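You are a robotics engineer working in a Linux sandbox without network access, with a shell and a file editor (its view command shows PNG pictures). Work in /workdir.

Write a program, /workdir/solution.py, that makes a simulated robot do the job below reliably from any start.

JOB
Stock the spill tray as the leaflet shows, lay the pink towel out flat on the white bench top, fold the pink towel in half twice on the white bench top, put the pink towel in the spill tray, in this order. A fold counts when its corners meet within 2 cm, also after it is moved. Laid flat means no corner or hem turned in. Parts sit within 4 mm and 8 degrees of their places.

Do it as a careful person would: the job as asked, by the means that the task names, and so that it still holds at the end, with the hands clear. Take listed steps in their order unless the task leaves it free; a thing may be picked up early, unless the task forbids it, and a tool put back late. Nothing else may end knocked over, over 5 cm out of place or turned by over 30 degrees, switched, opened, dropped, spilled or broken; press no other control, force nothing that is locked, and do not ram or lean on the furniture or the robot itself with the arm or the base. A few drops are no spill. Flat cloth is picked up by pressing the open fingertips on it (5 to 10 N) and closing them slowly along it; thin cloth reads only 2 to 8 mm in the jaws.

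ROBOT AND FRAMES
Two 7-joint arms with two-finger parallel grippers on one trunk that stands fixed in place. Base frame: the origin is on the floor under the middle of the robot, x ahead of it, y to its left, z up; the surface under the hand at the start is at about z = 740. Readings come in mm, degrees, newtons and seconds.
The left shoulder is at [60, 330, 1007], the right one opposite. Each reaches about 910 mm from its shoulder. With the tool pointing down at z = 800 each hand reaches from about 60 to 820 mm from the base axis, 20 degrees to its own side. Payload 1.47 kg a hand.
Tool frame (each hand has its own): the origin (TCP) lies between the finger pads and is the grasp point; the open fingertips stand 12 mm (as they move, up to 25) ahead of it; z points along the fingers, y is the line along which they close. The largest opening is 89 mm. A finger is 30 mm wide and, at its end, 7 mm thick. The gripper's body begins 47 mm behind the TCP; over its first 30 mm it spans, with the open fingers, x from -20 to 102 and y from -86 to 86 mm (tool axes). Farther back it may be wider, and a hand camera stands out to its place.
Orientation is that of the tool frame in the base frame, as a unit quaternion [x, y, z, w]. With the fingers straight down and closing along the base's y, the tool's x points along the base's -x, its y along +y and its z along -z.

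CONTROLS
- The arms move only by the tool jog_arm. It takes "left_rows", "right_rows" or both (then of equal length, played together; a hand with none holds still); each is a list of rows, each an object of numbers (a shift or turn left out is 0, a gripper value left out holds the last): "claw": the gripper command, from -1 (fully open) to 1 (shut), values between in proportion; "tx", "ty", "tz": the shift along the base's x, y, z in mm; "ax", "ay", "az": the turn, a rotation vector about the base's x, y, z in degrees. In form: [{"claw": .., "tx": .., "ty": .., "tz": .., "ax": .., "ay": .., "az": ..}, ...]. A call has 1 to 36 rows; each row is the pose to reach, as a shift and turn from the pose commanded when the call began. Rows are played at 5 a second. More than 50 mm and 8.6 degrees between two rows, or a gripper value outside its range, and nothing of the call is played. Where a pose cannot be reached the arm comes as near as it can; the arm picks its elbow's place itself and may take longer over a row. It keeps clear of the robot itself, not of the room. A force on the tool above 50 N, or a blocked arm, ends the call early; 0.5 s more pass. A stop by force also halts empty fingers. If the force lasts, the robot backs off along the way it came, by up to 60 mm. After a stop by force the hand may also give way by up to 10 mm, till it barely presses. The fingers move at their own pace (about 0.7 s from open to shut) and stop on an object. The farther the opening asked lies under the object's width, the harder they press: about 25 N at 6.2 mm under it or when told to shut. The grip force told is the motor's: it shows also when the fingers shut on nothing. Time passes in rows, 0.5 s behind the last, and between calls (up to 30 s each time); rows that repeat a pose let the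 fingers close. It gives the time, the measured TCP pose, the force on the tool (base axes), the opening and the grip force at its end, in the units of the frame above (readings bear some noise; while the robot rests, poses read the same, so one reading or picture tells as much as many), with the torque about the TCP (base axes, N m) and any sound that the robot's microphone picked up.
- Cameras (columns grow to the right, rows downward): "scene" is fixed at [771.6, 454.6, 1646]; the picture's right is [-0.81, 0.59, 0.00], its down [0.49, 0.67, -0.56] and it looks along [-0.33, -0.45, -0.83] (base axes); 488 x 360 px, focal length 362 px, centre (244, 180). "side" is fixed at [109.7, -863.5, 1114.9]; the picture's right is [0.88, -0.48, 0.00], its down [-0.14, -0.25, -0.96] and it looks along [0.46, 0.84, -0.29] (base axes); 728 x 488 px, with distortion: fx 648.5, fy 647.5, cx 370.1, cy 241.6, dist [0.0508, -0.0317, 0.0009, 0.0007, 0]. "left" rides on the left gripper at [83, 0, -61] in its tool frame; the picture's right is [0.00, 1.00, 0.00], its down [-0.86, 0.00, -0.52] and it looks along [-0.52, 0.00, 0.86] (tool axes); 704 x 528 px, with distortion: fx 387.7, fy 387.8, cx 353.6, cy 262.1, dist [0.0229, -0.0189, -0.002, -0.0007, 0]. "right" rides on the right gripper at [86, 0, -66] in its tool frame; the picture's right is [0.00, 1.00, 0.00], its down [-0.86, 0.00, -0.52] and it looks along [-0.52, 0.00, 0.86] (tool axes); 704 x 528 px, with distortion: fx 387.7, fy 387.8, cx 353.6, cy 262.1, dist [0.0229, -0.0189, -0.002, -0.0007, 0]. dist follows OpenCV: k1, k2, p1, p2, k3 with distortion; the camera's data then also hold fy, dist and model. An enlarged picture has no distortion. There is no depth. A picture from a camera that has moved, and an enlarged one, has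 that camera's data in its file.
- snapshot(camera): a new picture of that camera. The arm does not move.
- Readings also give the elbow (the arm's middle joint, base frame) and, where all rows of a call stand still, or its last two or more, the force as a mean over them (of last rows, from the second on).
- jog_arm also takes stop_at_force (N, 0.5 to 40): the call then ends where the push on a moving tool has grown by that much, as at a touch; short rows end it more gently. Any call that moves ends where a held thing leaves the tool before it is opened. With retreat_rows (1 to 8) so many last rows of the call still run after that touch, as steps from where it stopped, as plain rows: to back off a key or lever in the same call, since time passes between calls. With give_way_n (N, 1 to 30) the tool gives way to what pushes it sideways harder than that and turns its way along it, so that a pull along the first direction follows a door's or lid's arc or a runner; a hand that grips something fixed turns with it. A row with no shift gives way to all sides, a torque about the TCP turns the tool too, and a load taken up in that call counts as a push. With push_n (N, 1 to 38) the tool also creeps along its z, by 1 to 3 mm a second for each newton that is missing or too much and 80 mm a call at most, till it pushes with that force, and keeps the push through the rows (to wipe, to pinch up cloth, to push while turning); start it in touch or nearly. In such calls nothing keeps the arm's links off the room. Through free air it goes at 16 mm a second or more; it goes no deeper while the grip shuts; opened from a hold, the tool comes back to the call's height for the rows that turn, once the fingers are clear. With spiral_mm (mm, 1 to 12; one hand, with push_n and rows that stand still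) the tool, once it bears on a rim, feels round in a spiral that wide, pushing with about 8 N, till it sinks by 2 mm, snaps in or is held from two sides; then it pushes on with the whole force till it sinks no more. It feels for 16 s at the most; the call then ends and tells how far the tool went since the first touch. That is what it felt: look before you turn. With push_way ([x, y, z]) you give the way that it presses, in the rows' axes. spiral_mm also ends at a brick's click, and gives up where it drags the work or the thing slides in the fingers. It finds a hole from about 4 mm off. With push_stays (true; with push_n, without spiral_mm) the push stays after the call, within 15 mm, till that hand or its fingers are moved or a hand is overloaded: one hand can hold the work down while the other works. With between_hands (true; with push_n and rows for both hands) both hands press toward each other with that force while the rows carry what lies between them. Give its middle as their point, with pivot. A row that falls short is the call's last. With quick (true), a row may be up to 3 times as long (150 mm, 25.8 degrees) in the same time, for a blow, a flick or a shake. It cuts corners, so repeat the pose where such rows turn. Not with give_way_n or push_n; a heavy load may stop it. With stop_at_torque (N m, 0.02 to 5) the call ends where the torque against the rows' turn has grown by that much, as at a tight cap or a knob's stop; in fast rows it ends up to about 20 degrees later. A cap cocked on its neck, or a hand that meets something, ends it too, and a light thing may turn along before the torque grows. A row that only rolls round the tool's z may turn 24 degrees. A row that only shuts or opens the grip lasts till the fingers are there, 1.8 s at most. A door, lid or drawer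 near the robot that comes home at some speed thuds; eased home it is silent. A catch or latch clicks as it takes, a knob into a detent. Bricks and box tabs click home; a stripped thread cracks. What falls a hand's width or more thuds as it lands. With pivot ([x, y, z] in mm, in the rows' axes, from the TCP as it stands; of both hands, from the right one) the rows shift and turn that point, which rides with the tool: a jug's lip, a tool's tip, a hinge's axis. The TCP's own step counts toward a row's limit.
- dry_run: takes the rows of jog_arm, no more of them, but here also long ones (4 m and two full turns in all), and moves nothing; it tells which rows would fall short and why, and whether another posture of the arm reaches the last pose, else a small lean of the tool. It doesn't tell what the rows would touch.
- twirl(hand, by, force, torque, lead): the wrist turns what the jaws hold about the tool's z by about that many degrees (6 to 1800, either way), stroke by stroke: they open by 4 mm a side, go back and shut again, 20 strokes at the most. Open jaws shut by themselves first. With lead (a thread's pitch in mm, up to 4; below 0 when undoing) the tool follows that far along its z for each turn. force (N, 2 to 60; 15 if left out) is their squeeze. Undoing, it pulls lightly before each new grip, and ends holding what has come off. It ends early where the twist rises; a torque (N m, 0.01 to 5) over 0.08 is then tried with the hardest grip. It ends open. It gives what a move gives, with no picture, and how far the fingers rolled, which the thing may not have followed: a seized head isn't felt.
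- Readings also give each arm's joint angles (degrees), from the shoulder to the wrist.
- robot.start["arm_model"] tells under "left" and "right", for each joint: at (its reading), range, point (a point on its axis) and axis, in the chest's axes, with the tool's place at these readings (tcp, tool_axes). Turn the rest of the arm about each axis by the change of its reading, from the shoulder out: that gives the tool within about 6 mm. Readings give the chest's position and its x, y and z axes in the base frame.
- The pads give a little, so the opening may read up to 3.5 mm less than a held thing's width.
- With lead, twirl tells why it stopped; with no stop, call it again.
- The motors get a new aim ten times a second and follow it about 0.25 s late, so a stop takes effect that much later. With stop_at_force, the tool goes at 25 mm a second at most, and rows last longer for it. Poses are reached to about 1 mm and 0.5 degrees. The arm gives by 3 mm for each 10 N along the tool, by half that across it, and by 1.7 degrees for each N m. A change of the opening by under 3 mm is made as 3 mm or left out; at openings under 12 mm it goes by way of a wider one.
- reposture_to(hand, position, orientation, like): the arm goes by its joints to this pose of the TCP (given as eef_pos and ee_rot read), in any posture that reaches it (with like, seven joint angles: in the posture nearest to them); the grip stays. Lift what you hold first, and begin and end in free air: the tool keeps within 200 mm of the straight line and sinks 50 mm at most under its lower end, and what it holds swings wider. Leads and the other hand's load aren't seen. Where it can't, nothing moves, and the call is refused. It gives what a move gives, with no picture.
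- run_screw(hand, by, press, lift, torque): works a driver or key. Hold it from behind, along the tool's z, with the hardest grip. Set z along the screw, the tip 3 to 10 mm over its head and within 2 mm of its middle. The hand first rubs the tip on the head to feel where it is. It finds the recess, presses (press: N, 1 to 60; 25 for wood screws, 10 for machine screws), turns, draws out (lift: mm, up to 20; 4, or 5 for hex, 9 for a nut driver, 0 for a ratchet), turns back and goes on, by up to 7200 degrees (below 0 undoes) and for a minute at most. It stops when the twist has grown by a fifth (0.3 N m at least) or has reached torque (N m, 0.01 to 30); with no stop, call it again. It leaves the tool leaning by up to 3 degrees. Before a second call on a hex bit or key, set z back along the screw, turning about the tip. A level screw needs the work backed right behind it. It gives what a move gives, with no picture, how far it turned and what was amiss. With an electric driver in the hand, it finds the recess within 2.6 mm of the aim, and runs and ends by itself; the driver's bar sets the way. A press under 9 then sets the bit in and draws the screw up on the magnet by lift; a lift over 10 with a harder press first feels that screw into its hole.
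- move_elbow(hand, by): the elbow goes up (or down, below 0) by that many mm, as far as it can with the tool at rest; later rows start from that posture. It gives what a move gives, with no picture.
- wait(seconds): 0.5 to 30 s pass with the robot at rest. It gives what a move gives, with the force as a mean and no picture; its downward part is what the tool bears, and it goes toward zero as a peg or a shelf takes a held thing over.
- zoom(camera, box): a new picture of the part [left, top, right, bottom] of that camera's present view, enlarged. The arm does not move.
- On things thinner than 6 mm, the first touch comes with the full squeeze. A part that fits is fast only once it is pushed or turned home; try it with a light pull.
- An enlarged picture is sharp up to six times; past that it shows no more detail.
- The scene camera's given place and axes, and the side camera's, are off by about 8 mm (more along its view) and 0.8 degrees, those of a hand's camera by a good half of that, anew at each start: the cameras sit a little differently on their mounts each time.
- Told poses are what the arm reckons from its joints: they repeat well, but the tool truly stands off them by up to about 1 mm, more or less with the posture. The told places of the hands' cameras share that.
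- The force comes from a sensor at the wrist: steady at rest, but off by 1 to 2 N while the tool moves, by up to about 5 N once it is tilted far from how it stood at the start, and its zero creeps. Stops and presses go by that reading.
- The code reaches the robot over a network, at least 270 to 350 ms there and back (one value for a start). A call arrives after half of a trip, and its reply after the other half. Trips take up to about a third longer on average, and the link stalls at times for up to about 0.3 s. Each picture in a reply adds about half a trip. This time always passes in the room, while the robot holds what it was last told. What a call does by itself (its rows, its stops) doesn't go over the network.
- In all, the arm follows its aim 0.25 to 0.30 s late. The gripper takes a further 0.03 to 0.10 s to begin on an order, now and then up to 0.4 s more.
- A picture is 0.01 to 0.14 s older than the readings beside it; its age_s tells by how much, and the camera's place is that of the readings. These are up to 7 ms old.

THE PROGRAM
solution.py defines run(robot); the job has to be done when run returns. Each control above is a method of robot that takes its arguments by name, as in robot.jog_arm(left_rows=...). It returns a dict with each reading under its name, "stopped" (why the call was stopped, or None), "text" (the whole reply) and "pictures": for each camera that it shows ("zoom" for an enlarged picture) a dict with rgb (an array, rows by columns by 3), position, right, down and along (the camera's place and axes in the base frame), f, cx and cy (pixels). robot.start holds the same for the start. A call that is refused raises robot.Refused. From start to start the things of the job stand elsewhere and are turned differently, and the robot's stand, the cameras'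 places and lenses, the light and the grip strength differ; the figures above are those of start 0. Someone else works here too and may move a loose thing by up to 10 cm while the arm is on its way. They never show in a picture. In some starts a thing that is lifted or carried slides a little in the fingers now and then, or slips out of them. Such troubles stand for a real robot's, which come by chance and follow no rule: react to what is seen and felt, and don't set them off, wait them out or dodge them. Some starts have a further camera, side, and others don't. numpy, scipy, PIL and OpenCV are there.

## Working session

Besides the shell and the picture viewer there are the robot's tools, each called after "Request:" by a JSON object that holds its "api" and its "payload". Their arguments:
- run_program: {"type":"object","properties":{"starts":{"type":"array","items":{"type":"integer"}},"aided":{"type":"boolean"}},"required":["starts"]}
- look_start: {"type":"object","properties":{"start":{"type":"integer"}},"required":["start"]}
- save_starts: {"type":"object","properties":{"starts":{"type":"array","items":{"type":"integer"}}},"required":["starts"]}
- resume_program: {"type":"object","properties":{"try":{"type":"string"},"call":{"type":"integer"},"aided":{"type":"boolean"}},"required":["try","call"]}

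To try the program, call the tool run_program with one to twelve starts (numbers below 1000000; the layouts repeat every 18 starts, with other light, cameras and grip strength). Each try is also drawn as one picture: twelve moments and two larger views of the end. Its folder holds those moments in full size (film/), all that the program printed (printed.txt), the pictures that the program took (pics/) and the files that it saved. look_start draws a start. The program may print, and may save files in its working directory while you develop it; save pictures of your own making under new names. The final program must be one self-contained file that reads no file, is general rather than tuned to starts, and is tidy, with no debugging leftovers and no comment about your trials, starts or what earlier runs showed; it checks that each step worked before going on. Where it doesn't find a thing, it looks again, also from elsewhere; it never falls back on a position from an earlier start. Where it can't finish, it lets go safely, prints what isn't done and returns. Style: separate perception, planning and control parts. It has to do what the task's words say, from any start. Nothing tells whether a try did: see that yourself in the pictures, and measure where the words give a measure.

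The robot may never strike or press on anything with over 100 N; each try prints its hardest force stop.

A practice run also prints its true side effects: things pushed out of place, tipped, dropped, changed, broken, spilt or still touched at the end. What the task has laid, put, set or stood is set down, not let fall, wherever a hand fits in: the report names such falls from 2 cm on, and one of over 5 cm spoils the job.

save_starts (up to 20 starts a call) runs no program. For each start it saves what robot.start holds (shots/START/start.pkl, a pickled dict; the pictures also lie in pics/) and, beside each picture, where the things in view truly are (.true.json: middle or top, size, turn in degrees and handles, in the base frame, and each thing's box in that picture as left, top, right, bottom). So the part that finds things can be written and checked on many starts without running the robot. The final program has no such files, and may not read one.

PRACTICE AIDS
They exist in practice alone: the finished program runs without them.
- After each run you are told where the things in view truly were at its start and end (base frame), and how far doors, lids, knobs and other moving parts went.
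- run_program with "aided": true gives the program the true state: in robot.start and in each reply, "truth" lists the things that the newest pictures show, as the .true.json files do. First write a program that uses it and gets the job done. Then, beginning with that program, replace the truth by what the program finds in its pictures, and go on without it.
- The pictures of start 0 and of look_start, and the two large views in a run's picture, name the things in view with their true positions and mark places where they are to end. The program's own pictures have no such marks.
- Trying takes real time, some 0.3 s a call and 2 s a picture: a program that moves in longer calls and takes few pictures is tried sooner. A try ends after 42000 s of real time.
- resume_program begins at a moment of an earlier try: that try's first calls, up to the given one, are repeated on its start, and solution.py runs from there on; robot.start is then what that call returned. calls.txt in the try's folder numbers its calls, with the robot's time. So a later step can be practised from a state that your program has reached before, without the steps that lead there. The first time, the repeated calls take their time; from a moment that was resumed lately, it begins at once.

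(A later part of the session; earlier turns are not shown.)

View /workdir/view/a.png

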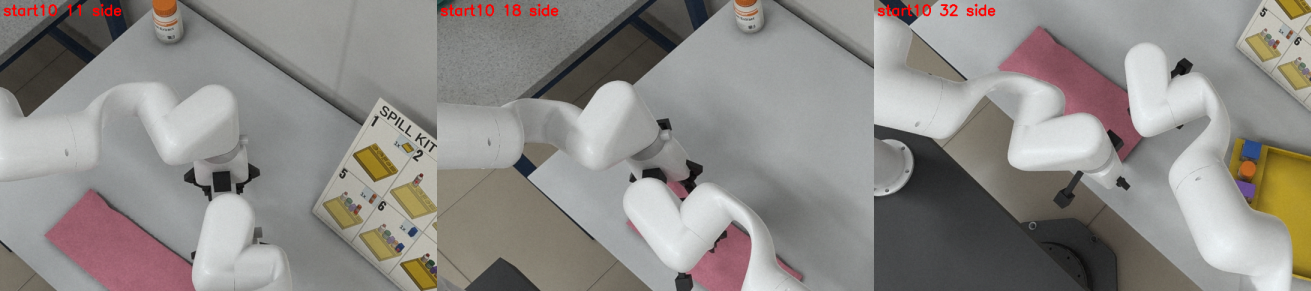

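```bash
cd /workdir && wc -l src/*.py && cat src/i_cloth_plan.py
```

```text
   234 src/a_geometry.py
   139 src/b_things.py
   225 src/c_percept.py
   210 src/d_percept2.py
   119 src/e_cloth.py
   288 src/h_plan.py
   349 src/i_cloth_plan.py
   137 src/m_control.py
   141 src/p_bench.py
   188 src/q_stock.py
   281 src/r_towel.py
  2311 total


# ======================================================================================
# Planning: room for handling the towel
# ======================================================================================

HANG_Z = 1160.0
LAY_Z = 772.0
ARMS_APART = 160.0


@dataclass(frozen=True)
class Pinch:
    """How cloth is taken: from which opening, with what push, on how many layers, and the least it then reads."""
    opening: float
    push: float
    layers: int
    least: float

    @property
    def z(self):
        return BENCH_Z + fingertip_lead(0) + 0.55 * self.layers * TOWEL_LAYER


def pinch_poses(hand, xy, way, pinch):
    """The poses at xy that close across this way, the one that winds the wrist less first."""
    middle = middle_yaw(hand, xy)
    yaws = sorted((wound(hand, xy, bearing(way) + turn) for turn in (0, 180)), key=lambda yaw: abs(yaw - middle))
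    return [pose for pose in (Pose(at_height(xy, pinch.z), yaw) for yaw in yaws) if can_take(hand, pose)]


def leaning_out(hand, pose):
    """The pose, its fingers leant away from the shoulder if the arm needs that to reach it."""
    outward = unit((pose.pos - SHOULDER[hand])[:2])
    leant = (replace(pose, lean=pose.lean + angle * outward) for angle in np.arange(0.0, 31.0, 3.0))
    return next((option for option in leant if in_reach(hand, option.shifted(10 * outward))), pose)


class Room:
    """The space that the towel and the hands have on the bench."""

    def __init__(self, world):
        self.world = world
        self.obstacles = Obstacles(world.solids(towel=False))

    def is_bare(self, xy):
        """Whether this is a spot of the bench top itself."""
        return xy[0] > self.world.front_x + 8 and self.world.levels_at(xy) != [] and outside_by(
            rectangle(TRAY_SIZE), self.world.tray.to_local(xy))[0] > 0

    def fits(self, paths, opening, gap=8.0):
        """Whether the hands can go these ways in step, clear of the things on the bench and of each other."""
        if not all(can_take(hand, pose) for hand, path in paths.items() for pose in path):
            return False
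        points = hand_points(opening)
        for poses in zip(*paths.values()):
            bodies = [pose.to_base(points) for pose in poses]
            arms = [np.linspace(SHOULDER[hand][:2], pose.pos[:2], 20) for hand, pose in zip(paths, poses)]
            if self.obstacles.gap(bodies) < gap or len(poses) == 2 and (
                    least_distance(*arms) < ARMS_APART or least_distance(*bodies) < 25):
                return False
        return True

    def fits_pinch(self, poses, pinch):
        return (self.fits({hand: [pose] for hand, pose in poses.items()}, pinch.opening)
                and self.fits({hand: [pose.shifted(LOOK_BACK * UP)] for hand, pose in poses.items()}, FULL_OPENING))

    @property
    def hanging_spot(self):
        """Where the right hand holds the towel up: well over the bench, and left of the tray."""
        return np.array([min(self.world.front_x + 190, 470.0),
                         max(tray_solid(self.world.tray)[:, 1].max() + 60, -30.0)])


def least_distance(first, second):
    return cKDTree(first).query(second)[0].min()


# ======================================================================================
# Planning: spreading the towel
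# ======================================================================================

TIP_PINCH = Pinch(44.0, 7.0, 1, 2.2)
TOP_PINCH = Pinch(36.0, 6.5, 1, 2.2)
TIP_INSET = 18.0
TAUT_SHORTFALL = 48.0
FARTHEST_X = 675.0


@dataclass(frozen=True)
class Line:
    """Two hands side by side: their middle, the bearing from the right one to the left one, and their distance."""
    middle: np.ndarray
    way: float
    span: float

    def spot(self, hand):
        return self.middle + at_height(SIDE[hand] * self.span / 2 * heading(self.way), 0.0)

    def toward(self, other, share):
        return Line(*(a + share * (b - a) for a, b in
                      ((self.middle, other.middle), (self.way, other.way), (self.span, other.span))))


@dataclass(frozen=True)
class Hold:
    """The towel held by two tips. side is 1 where its body lies to the left of the line, else -1; the yaws,
    counted from the line's bearing, point each hand along its corner's diagonal."""
    pinches: dict
    line: Line
    side: float
    yaws: dict

    def paths(self, lines):
        return {hand: [leaning_out(hand, Pose(line.spot(hand), line.way + self.yaws[hand])) for line in lines]
                for hand in HANDS}

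    def outward(self, hand):
        """The way that a hand's corner points when the towel is laid down."""
        return unit([self.side, SIDE[hand]])

    def lifting(self, room):
        """The lines from the pinches up to where the towel hangs free."""
        span = min(self.line.span, 330.0) - 14
        low = Line(self.line.middle + 70 * UP, self.line.way, span)
        high = replace(low, middle=low.middle + 170 * UP)
        return [low] + [high.toward(hanging(room, span), share) for share in np.linspace(0, 1, 7)]


def hanging(room, span):
    return Line(at_height(room.hanging_spot + [0, span / 2], HANG_Z), 90.0, span)


def body_side(cloth, left, right):
    """1 if the towel lies to the left of the line from the right spot to the left one, else -1."""
    return 1.0 if (cloth.middle - right) @ across(left - right) > 0 else -1.0


def holds_on(room, cloth, tips):
    """The ways in which the hands can take these tips, one each, and hang the towel up."""
    spots = {hand: tip.xy + TIP_INSET * tip.inward for hand, tip in tips.items()}
    between = spots["left"] - spots["right"]
    line = Line(at_height((spots["left"] + spots["right"]) / 2, TIP_PINCH.z), 90 + wrap(bearing(between) - 90),
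                norm(between))
    side = body_side(cloth, spots["left"], spots["right"])
    diagonals = {"right": 45 * side, "left": 180 - 45 * side}
    for poses in itertools.product(*(pinch_poses(hand, spots[hand], tips[hand].inward, TIP_PINCH) for hand in HANDS)):
        pinches = dict(zip(HANDS, poses))
        hold = Hold(pinches, line, side, {
            hand: pose.yaw - line.way + wrap(line.way + diagonals[hand] - bearing(tips[hand].inward))
            for hand, pose in pinches.items()})
        lines = hold.lifting(room) + [hanging(room, 420.0)]
        if (room.fits_pinch(pinches, TIP_PINCH) and room.fits(hold.paths(lines), 10.0)
                and all(laying(room, hold, span) for span in (230.0, 340.0, 450.0))):
            yield hold


def ranked_tips(cloth, notes):
    """The towel's tips, likeliest corner first. Each note is a spot and the doubt that it adds to a tip there."""
    tips = [replace(tip, doubt=max(tip.doubt + sum(more for spot, more in notes if norm(tip.xy - spot) < 50), 0.3))
            for tip in cloth.tips()]
    return sorted(tips, key=lambda tip: tip.doubt)


def side_ends(cloth, notes, length):
    """Pairs of tips that seem to be the ends of one side, best first, and for choice of a side so long.
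    How far apart they are tells the more, the more open the towel lies."""
    other_length = TOWEL_LONG + TOWEL_SHORT - length
    second_best = np.interp(cloth.cover, [0.7, 0.9], [1.5, 6.0]) if length == TOWEL_LONG else 4.0
    pairs = []
    for first, second in itertools.combinations(ranked_tips(cloth, notes), 2):
        distance = norm(first.xy - second.xy) + 6
        misfit = min(abs(distance - length) / 14, abs(distance - other_length) / 14 + second_best, second_best + 1.5)
        doubt = first.doubt + second.doubt + misfit * np.interp(cloth.cover, [0.35, 0.5], [0.0, 1.0])
        if distance < TOWEL_LONG + 25 and doubt < np.interp(cloth.cover, [0.6, 0.8], [4.8, 8.5]):
            pairs.append((doubt, (first, second)))
    return [tips for _, tips in sorted(pairs, key=lambda pair: pair[0])]


def diagonal_ends(cloth):
    """Pairs of tips that lie about as far apart as opposite corners, the farthest first."""
    pairs = [(norm(first.xy - second.xy), (first, second)) for first, second in itertools.combinations(cloth.tips(), 2)]
    return [tips for distance, tips in sorted(pairs, key=lambda pair: -pair[0]) if distance > TOWEL_LONG + 30]


def choose_hold(room, cloth, pairs):
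    """A two-handed hold on the first of these pairs of tips that allows one, or None."""
    for pair in pairs:
        if all(room.is_bare(tip.xy + TIP_INSET * tip.inward) for tip in pair):
            tips = sorted(pair, key=lambda tip: -tip.xy[1])
            for order in (tips, tips[::-1]):
                for hold in holds_on(room, cloth, dict(zip(HANDS, order))):
                    return hold
    return None


def laying(room, hold, span):
    """The lines that take the hanging towel to the bench, and those that draw it out there; or None.

    Drawn away from the robot, it is first let down before the bench's edge, which wipes its lower corners out.
    """
    length = TOWEL_SHORT if span > (TOWEL_LONG + TOWEL_SHORT) / 2 - TAUT_SHORTFALL else TOWEL_LONG
    front, y = room.world.front_x, hanging(room, span).middle[1]
    for shorter, aside in itertools.product((0, 30, 60, 90, 130), (0, 40, 80)):
        if hold.side > 0:
            end = min(front + length + 28, FARTHEST_X) - shorter
            there = [(front - 40, length + 50), (front - 40, length - 75)]
            drawing = [(front + 50, length - 75), (0.45 * front + 0.55 * end, 0.46 * length), (end - 80, 45)]
        else:
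            end = max(front + 70, 325.0)
            start = min(end + length + 40, FARTHEST_X) - shorter
            there = [(start, length + 30), (start, length + 5)]
            drawing = [(start - 45, length - 25), ((start + end) / 2, 0.53 * length), (end + 80, 55)]
        drawing += [(end - 25 * hold.side, 12), (end, 0), (end - 6 * hold.side, 0)]
        there, drawing = ([Line(np.array([x, y + aside, min(LAY_Z + z, HANG_Z)]), 90.0, span) for x, z in steps]
                          for steps in (there, drawing))
        if room.fits(hold.paths(there + drawing), TIP_PINCH.opening):
            return there, drawing
    return None


def choose_spot(room, cloth, notes, pinch, inset):
    """A hand and its pose for taking the towel at one spot, so far inside a tip or else anywhere; or None."""
    spots = [(tip.xy + inset * tip.inward, tip.inward) for tip in ranked_tips(cloth, notes)]
    spots += [(cloth.middle + share * (xy - cloth.middle), unit(cloth.middle - xy))
              for share in (0.7, 0.4, 0.1) for xy in cloth.outline[::25]]
    for (xy, way), hand in itertools.product(spots, HANDS):
        on_rack = TRAY_TOP - BENCH_Z if room.world.levels_at(xy)[-1:] == [TRAY_TOP] else 0.0
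        for pose in pinch_poses(hand, xy, way, pinch):
            if xy[0] > room.world.front_x + 12 and room.fits_pinch({hand: pose.shifted(on_rack * UP)}, pinch):
                return hand, pose.shifted(on_rack * UP)
    return None


def trailing(room, hand, pose):
    """One hand's way to lift the towel clear by one spot, and to draw it out to the left on the bench."""
    start = room.hanging_spot
    poses = [pose.shifted(100 * UP), pose.at_z(HANG_Z), replace(pose, pos=at_height(start, HANG_Z + 70))]
    poses += [replace(pose, pos=at_height(start + [0, y], z)) for y, z in ((5, HANG_Z + 30), (195, 985), (390, 790), (405, LAY_Z))]
    return [drawn_in(hand, leaning_out(hand, replace(p, lean=np.zeros(2)))) for p in poses]


# ======================================================================================
# Planning: folding the towel and putting it in the tray
# ======================================================================================

@dataclass(frozen=True)
class Spine:
    """A spot of a fold, on the surface; the way that the fold faces; and the yaw of a hand that holds it there.

    A step gives the place of the lower fingertip, ahead of that spot and above the surface, then the fingers' lean
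    toward the towel, and their opening.
    """
    pos: np.ndarray
    way: np.ndarray
    yaw: float

    def pose(self, ahead, up, lean, opening):
        axes = Pose(self.pos, self.yaw, -lean * self.way).axes
        fingertip = self.pos + at_height(ahead * self.way, up)
        to_middle = opening / 2 * axes[:, 1] * np.sign(axes[:2, 1] @ -self.way)
        return Pose(fingertip + to_middle - fingertip_lead(opening) * axes[:, 2], self.yaw, -lean * self.way)

    def poses(self, steps):
        return [self.pose(*step) for step in steps]


SHUT = 10.0
LAY_DOWN = ((-300, 200, 0), (-200, 166, 0), (-125, 135, 8), (-72, 95, 15), (-40, 50, 15), (-26, 22, 15), (-20, 8, 15))
LET_GO = ((-20, 8, 15, 22), (-19, 8, 15, 34), (-16, 8, 15, 46), (-8, 9, 15, 52), (0, 12, 15, 52), (8, 24, 15, 52))


@dataclass(frozen=True)
class Fold:
    """How the towel is halved. It is pinched up along its middle, so that both halves hang down alike, and drawn
    out on the bench. Each hand takes its spot along the crease; the half that will lie on top comes out longer,
    so the pinch is set that much toward it."""
    pinch: Pinch
    spots: dict
    half: float
    allowance: float

    @property
    def laying(self):
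        share = (self.half - 22) / 168
        return [(-20 + share * (ahead + 20), 8 + share * (up - 8), lean, SHUT) for ahead, up, lean in LAY_DOWN]


FOLDS = (Fold(Pinch(52.0, 7.0, 1, 2.2), {"left": 115.0, "right": -115.0}, TOWEL_SHORT / 2, 4.0),
         Fold(Pinch(60.0, 9.0, 2, 7.0), {"left": 0.0}, TOWEL_LONG / 2, 4.0))


def folding(room, cloth, count):
    """For each hand, its way from the pinch till the next fold is laid down, and that fold; or None."""
    fold = FOLDS[count]
    corners = cloth.corners()
    along = unit(corners[1] + corners[2] - corners[0] - corners[3])
    along *= np.sign(along[1])
    way, crease = (-along, across(along)) if count else (-across(along), along)
    spots = {hand: cloth.midway(corners.mean(0) + offset * crease, way, fold.half) - fold.allowance * way
             for hand, offset in fold.spots.items()}
    middle = np.mean(list(spots.values()), 0)
    goal = np.array([middle[0], room.hanging_spot[1] + 90] if count else [max(room.world.front_x + 215, 470), middle[1]])
    for poses in itertools.product(*(pinch_poses(hand, spot, across(way), fold.pinch) for hand, spot in spots.items())):
        pinches = dict(zip(spots, poses))
        spines = {hand: Spine(at_height(goal + spots[hand] - middle, BENCH_Z), way, pose.yaw)
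                  for hand, pose in pinches.items()}
        paths = {hand: [pose] + [leaning_out(hand, onward) for onward in
                                 [pose.shifted(share * (fold.half + 25) * UP) for share in (0.3, 1.0)]
                                 + spines[hand].poses(fold.laying)] for hand, pose in pinches.items()}
        if room.fits_pinch(pinches, fold.pinch) and room.fits(paths, fold.pinch.opening):
            return paths, spines
    return None


# The right hand takes the folded towel by its fold, as with a spatula.
SCOOP = ((15, 60, 38, 62), (15, 5.3, 38, 62), (-14, 5.3, 38, 62))
CLAMP = tuple((-14, 5.8, 38, opening) for opening in np.arange(58.0, SHUT - 1, -4))
LIFT = ((-14, 30, 30, SHUT), (-20, 95, 10, SHUT), (-40, 175, 0, SHUT), (-40, 215, 0, SHUT))
# Its hanging end is let down behind the tray and drawn in over the rim, which sweeps all its layers one way.
LAY = ((-255, 225, 0, SHUT), (-255, 182, 0, SHUT), (-160, 182, 5, SHUT), (-105, 150, 12, SHUT), (-70, 105, 15, SHUT),
       (-42, 55, 15, SHUT), (-26, 22, 15, SHUT), (-20, 8, 15, SHUT))
FOLD_IN_WELL = 88.0
CARRY_Z = 1075.0


def swinging(start, goal):
    """The right hand's way across, high enough for the hanging towel to clear what stands in the tray."""
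    return [drawn_in("right", replace(start.toward(goal, share).at_z(CARRY_Z), lean=np.zeros(2)))
            for share in np.linspace(0, 1, 9)]


def into_tray(room, cloth, facing):
    """Where the folded towel's fold lies and where it is to lie in the well, or None."""
    tray = room.world.tray
    corners = cloth.side_facing(facing)
    way = unit(corners[0] + corners[1] - corners[2] - corners[3])
    edge = at_height(cloth.edge_near((corners[0] + corners[1]) / 2, way), BENCH_Z)
    options = []
    for turn, end, aside in itertools.product((90, -90), (0, 180), (0, -10)):
        start = Spine(edge, way, wound("right", edge, bearing(way) + turn))
        onward = heading(tray.yaw + end)
        xy = tray.to_base(np.add(WELL_CENTRE, [0, aside])) + FOLD_IN_WELL * onward
        goal = Spine(at_height(xy, TRAY_FLOOR), onward, wound("right", xy, bearing(onward) + turn))
        if all(room.fits({"right": [spine.pose(*step)]}, step[3], gap=1.0)
               for spine, steps in ((start, SCOOP), (goal, LAY[2:] + LET_GO)) for step in steps):
            strain = sum(norm(leaning_out("right", pose).lean - pose.lean) for pose in start.poses(LIFT) + goal.poses(LAY))
            options.append((abs(goal.yaw - start.yaw) + 3 * strain - 5 * aside, start, goal))
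    return min(options, key=lambda option: option[0])[1:] if options else None
```

```bash
cd /workdir && cat src/r_towel.py
```

```text
# ======================================================================================
# The job: the towel
# ======================================================================================

EMPTY_READING = 2.0
FOUR_LAYERS_READING = 7.5
THICKEST_READING = 24.0
TAUT_FORCE = 0.7
DIAGONAL_SPAN = 385.0
SURE = -10.0
MOST_GOES = 30


class Mishap(Exception):
    """The towel was not as expected, or was missed or lost."""


class TowelHands:
    """Looking at the towel, and taking, moving and letting go of it."""

    def __init__(self, worker):
        self.worker, self.rig, self.world = worker, worker.rig, worker.world
        self.pinched_at = {}

    def observe(self, folds=0):
        """The whole towel, seen from above."""
        for attempt in range(8):
            if self.world.towel is None:
                self.search()
            box = cv2.boxPoints(cv2.minAreaRect(self.world.towel.astype(np.float32)))
            level = (self.world.levels_at(box.mean(0)) + [BENCH_Z])[0]
            middle = at_height(box.mean(0), level)
            hand = "left" if middle[1] > -110 else "right"
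            easy = middle_yaw(hand, middle)
            yaw = easy + wrap(bearing(min(box[1] - box[0], box[2] - box[1], key=norm)) - easy, 180)
            pose = viewing(hand, middle, 430 + 25 * (attempt // 2), yaw + 30 * (attempt // 3), slant=24)
            cloth = spot_cloth(self.worker.look_from_above(hand, pose), 2 ** folds * TOWEL_LAYER, level)
            self.world.towel = cloth and hull_of(cloth.outline)
            if cloth and cloth.is_whole and (norm(cloth.middle - middle[:2]) < 70 or attempt > 1):
                return cloth
        raise Trouble("the towel could not be seen as a whole")

    def search(self):
        for hand in HANDS:
            cloths = [cloth for cloth in map(spot_cloth, self.worker.sweep(hand)) if cloth and cloth.cover > 0.12]
            if cloths:
                self.world.towel = hull_of(max(cloths, key=lambda cloth: cloth.cover).outline)
                return
        raise Trouble("the towel was not found")

    def holding(self):
        return [hand for hand in HANDS if EMPTY_READING < self.rig.opening(hand) < THICKEST_READING]

    def approach(self, poses):
        """Bring these hands over their poses, open; the other one stays out of the way."""
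        for hand in HANDS:
            if hand not in poses:
                self.worker.park(hand)
        for hand, pose in poses.items():
            self.worker.swing_over(hand, pose)
        if self.rig.follow({hand: [pose.shifted(LOOK_BACK * UP)] for hand, pose in poses.items()},
                           openings=dict.fromkeys(poses, FULL_OPENING)):
            raise Mishap

    def check_place(self, cloth, poses, layers):
        """How far from where it was seen each hand finds the towel, from just over its pose."""
        self.approach(poses)
        shifts = {}
        for hand, pose in poses.items():
            near = spot_cloth(self.rig.look(hand), layers * TOWEL_LAYER)
            shifts[hand] = near and near.shift_from(cloth, pose.pos[:2])
            if shifts[hand] is None:
                raise Mishap
        return shifts

    def take(self, cloth, poses, pinch):
        """Pinch the towel, if it still lies as it was seen. Returns how far from there each hand found it."""
        shifts = self.check_place(cloth, poses, pinch.layers)
        self.pinch({hand: pose.shifted(shifts[hand]) for hand, pose in poses.items()}, pinch)
        return shifts

    def pinch(self, poses, pinch):
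        """Press the open fingertips on the cloth and close them slowly along it."""
        openings = [pinch.opening] * 10 + list(np.arange(pinch.opening - 4, 11.9, -4)) + [0.0] * 4
        self.rig.follow({hand: [pose.shifted((20 + 2 * pinch.layers) * UP)] for hand, pose in poses.items()},
                        speed=150, openings=dict.fromkeys(poses, pinch.opening))
        self.rig.press(poses, openings, pinch.push)
        self.rig.grip(dict.fromkeys(poses, 0.0))
        self.pinched_at = poses
        if not all(pinch.least < self.rig.opening(hand) < THICKEST_READING for hand in poses):
            self.release(poses, pinch.opening)
            raise Mishap

    def scoop(self, cloth, spine):
        """Slide a finger of the right hand under the folded towel's fold, and shut on all its layers."""
        shift = self.check_place(cloth, {"right": spine.pose(*SCOOP[0])}, 4)["right"]
        self.pinched_at = {}
        spine = replace(spine, pos=spine.pos + at_height(shift, 0.0))
        self.rig.move("right", spine.pose(*SCOOP[0]), opening=SCOOP[0][3])
        self.rig.move("right", *spine.poses(SCOOP[1:]), speed=40)
        self.rig.play({"right": spine.poses(CLAMP + CLAMP[-1:])}, [step[3] for step in CLAMP[:-1]] + [0.0, 0.0], repeat=2)
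        if not FOUR_LAYERS_READING < self.rig.opening("right") < THICKEST_READING:
            self.let_go({"right": spine})
            raise Mishap
        return spine

    def let_go(self, spines):
        """Open the upper fingers, and draw the lower ones out from under the fold."""
        self.rig.play({hand: spine.poses(LET_GO) for hand, spine in spines.items()}, [step[3] for step in LET_GO], repeat=2)
        self.leave(spines)

    def carry(self, paths, speed=120.0):
        if self.rig.follow(paths, speed) or not set(paths) <= set(self.holding()):
            raise Mishap

    def release(self, hands, opening):
        """Open the fingers slowly, and lift them off the towel."""
        self.rig.open_slowly(hands, opening)
        self.leave(hands)

    def smooth_down(self, hands, drifts=None):
        """Let go with the fingertips lightly on the cloth, so that they smooth out the pleat of the pinch."""
        self.rig.press(hands, [0.0] * 3 + list(np.linspace(14.0, 62.0, 10)), 2.5, drifts)
        self.leave(hands)

    def leave(self, hands):
        self.rig.follow({hand: [drawn_in(hand, self.rig.pose(hand).shifted(z * UP)) for z in (40, 110)]
                         for hand in hands}, speed=100)

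    def stretch(self, room, hold, span):
        """Draw the hands apart till the hanging towel is taut between them. Returns their distance."""
        def pull():
            return (self.rig.force("right")[1] - self.rig.force("left")[1]) / 2

        slack = pull()
        while pull() - slack < TAUT_FORCE and span < 440:
            span += 9.0
            self.carry(hold.paths([hanging(room, span)] * 3))
        return span - max(pull() - slack - 1.0, 0.0) / 0.35

    def put_back(self, hands):
        """Take what these hands still hold back to where they pinched it."""
        self.rig.follow({hand: [self.pinched_at[hand].shifted(z * UP) for z in (40, 4)] for hand in hands}, 120)
        self.smooth_down(hands)

    def trail(self, room, hand):
        """Hang the towel from one hand and draw it out on the bench; the other hand lets go."""
        self.rig.grip({OTHER[hand]: FULL_OPENING})
        self.worker.park(OTHER[hand])
        path = trailing(room, hand, self.rig.pose(hand))
        self.world.towel = hull_of([pose.pos[:2] + aside for pose in path[-4:] for aside in ([-60, 0], [60, 0])])
        for pose in path:
            if self.rig.opening(hand) > EMPTY_READING:
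                self.rig.move(hand, pose, speed=130)
        self.release([hand], TIP_PINCH.opening)


class Folder:
    """Takes the towel through its steps, going back to spreading it whenever its shape is not as it should be."""

    def __init__(self, worker):
        self.worker, self.rig, self.world = worker, worker.rig, worker.world
        self.hands = TowelHands(worker)
        self.folds = None
        self.fold_faces = None
        self.notes = []
        self.poor_passes = 0
        self.laid_by = None

    def finish(self):
        for _ in range(MOST_GOES):
            cloth = self.hands.observe(self.folds or 0)
            if self.folds is None or not cloth.has_folds(self.folds):
                self.folds = 0 if cloth.has_folds(0) else None
            if self.folds == 2:
                self.world.tray = self.worker.find_tray()
                if outside_by(self.world.well, cloth.outline).max() < 6:
                    return
            room = Room(self.world)
            try:
                step = {0: self.fold, 1: self.fold, 2: self.put_in_tray}.get(self.folds)
                if step is None or not step(room, cloth):
                    self.spread(room, cloth)
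            except Mishap:
                self.recover(room)
        raise Trouble("the towel would not lie as it should")

    def recover(self, room):
        """Let go of the towel: where it was taken, if it has not come far from there, or else drawn out."""
        holding = self.hands.holding()
        for hand in set(HANDS) - set(holding):
            self.rig.grip({hand: FULL_OPENING})
            self.worker.park(hand)
        if holding and all(hand in self.hands.pinched_at and self.rig.pose(hand).pos[2] < 920 for hand in holding):
            self.hands.put_back(holding)
        elif holding:
            self.trail(room, holding[0])

    def spread(self, room, cloth):
        """Make one move toward a flat towel. Trailed by a corner, it shows the opposite one; hung by those two,
        it lies as two triangles whose short sides are uncovered; and hung by a long side, it can be laid flat."""
        laid_by, self.laid_by = self.laid_by, None
        pairs = side_ends(cloth, self.notes, TOWEL_SHORT if laid_by == "diagonal" else TOWEL_LONG)
        if laid_by == "one spot":
            pairs += diagonal_ends(cloth)
            self.notes = [(min(cloth.outline, key=lambda xy: xy[1]), SURE)]
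        hold = choose_hold(room, cloth, pairs) if self.poor_passes < 4 else None
        if hold is None:
            self.shake_out(room, cloth)
        else:
            self.poor_passes += 1.0 if cloth.cover < 0.85 else 0.5
            self.draw_out(room, cloth, hold)

    def draw_out(self, room, cloth, hold):
        """Hang the towel taut between two tips and draw it out on the bench."""
        self.notes = self.notes + [(pose.pos[:2], 1.0) for pose in hold.pinches.values()]
        self.hands.take(cloth, hold.pinches, TIP_PINCH)
        lines = hold.lifting(room)
        self.hands.carry(hold.paths(lines), 150)
        self.hands.pinched_at = {}
        span = self.hands.stretch(room, hold, lines[-1].span)
        diagonal = span > DIAGONAL_SPAN
        if diagonal:
            hold = replace(hold, side=-1.0)
        plan = laying(room, hold, span)
        if plan is None:
            raise Mishap
        there, drawing = plan
        self.hands.carry(hold.paths(there), 100)
        self.world.towel = hull_of([line.spot(hand)[:2] for line in (drawing[0], drawing[-1]) for hand in HANDS])
        self.hands.carry(hold.paths(drawing))
        self.notes = [(self.rig.pose(hand).pos[:2], SURE if diagonal else 1.2) for hand in HANDS]
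        self.laid_by = "diagonal" if diagonal else "side"
        self.rig.follow({hand: [self.rig.pose(hand).at_z(LAY_Z - 3)] for hand in HANDS}, speed=60)
        self.hands.smooth_down(HANDS, {hand: 0.4 * hold.outward(hand) for hand in HANDS})

    def shake_out(self, room, cloth):
        """Hang the towel from one spot of its top layer and trail it along the bench."""
        pinch, inset = (TOP_PINCH, 50.0) if cloth.cover < 0.27 else (TIP_PINCH, TIP_INSET)
        choice = choose_spot(room, cloth, self.notes, pinch, inset)
        if choice is None:
            raise Trouble("no hand can get at the towel")
        hand, pose = choice
        self.notes = self.notes + [(pose.pos[:2], 3.0)]
        self.hands.approach({hand: pose})
        self.hands.pinch({hand: pose}, pinch)
        self.trail(room, hand)

    def trail(self, room, hand):
        self.hands.trail(room, hand)
        self.laid_by, self.notes, self.poor_passes = "one spot", [], 0

    def fold(self, room, cloth):
        """Make the next fold. False if the towel does not lie where that can be done."""
        plan = folding(room, cloth, self.folds)
        if plan is None:
            return False
        paths, spines = plan
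        self.hands.take(cloth, {hand: path[0] for hand, path in paths.items()}, FOLDS[self.folds].pinch)
        self.hands.carry({hand: path[1:4] for hand, path in paths.items()}, 100)
        self.hands.carry({hand: path[4:] for hand, path in paths.items()}, 70)
        self.hands.let_go(spines)
        self.folds, self.fold_faces, self.notes = self.folds + 1, spines["left"].way, []
        self.world.towel = hull_of(np.vstack([rectangle((90, 90), spine.pos[:2] - 80 * spine.way) for spine in spines.values()]))
        return True

    def put_in_tray(self, room, cloth):
        """Lift the folded towel by its fold and lay it in the tray's well. False if it does not lie for that."""
        plan = into_tray(room, cloth, self.fold_faces)
        if plan is None:
            return False
        start, goal = self.hands.scoop(cloth, plan[0]), plan[1]
        up, down = ([leaning_out("right", pose) for pose in poses] for poses in (start.poses(LIFT), goal.poses(LAY)))
        self.hands.carry({"right": up + swinging(up[-1], down[0]) + down[:2]}, 100)
        self.world.towel = self.world.well
        self.hands.carry({"right": down[2:]}, 70)
        self.hands.let_go({"right": goal})
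        self.fold_faces = goal.way
        return True
```

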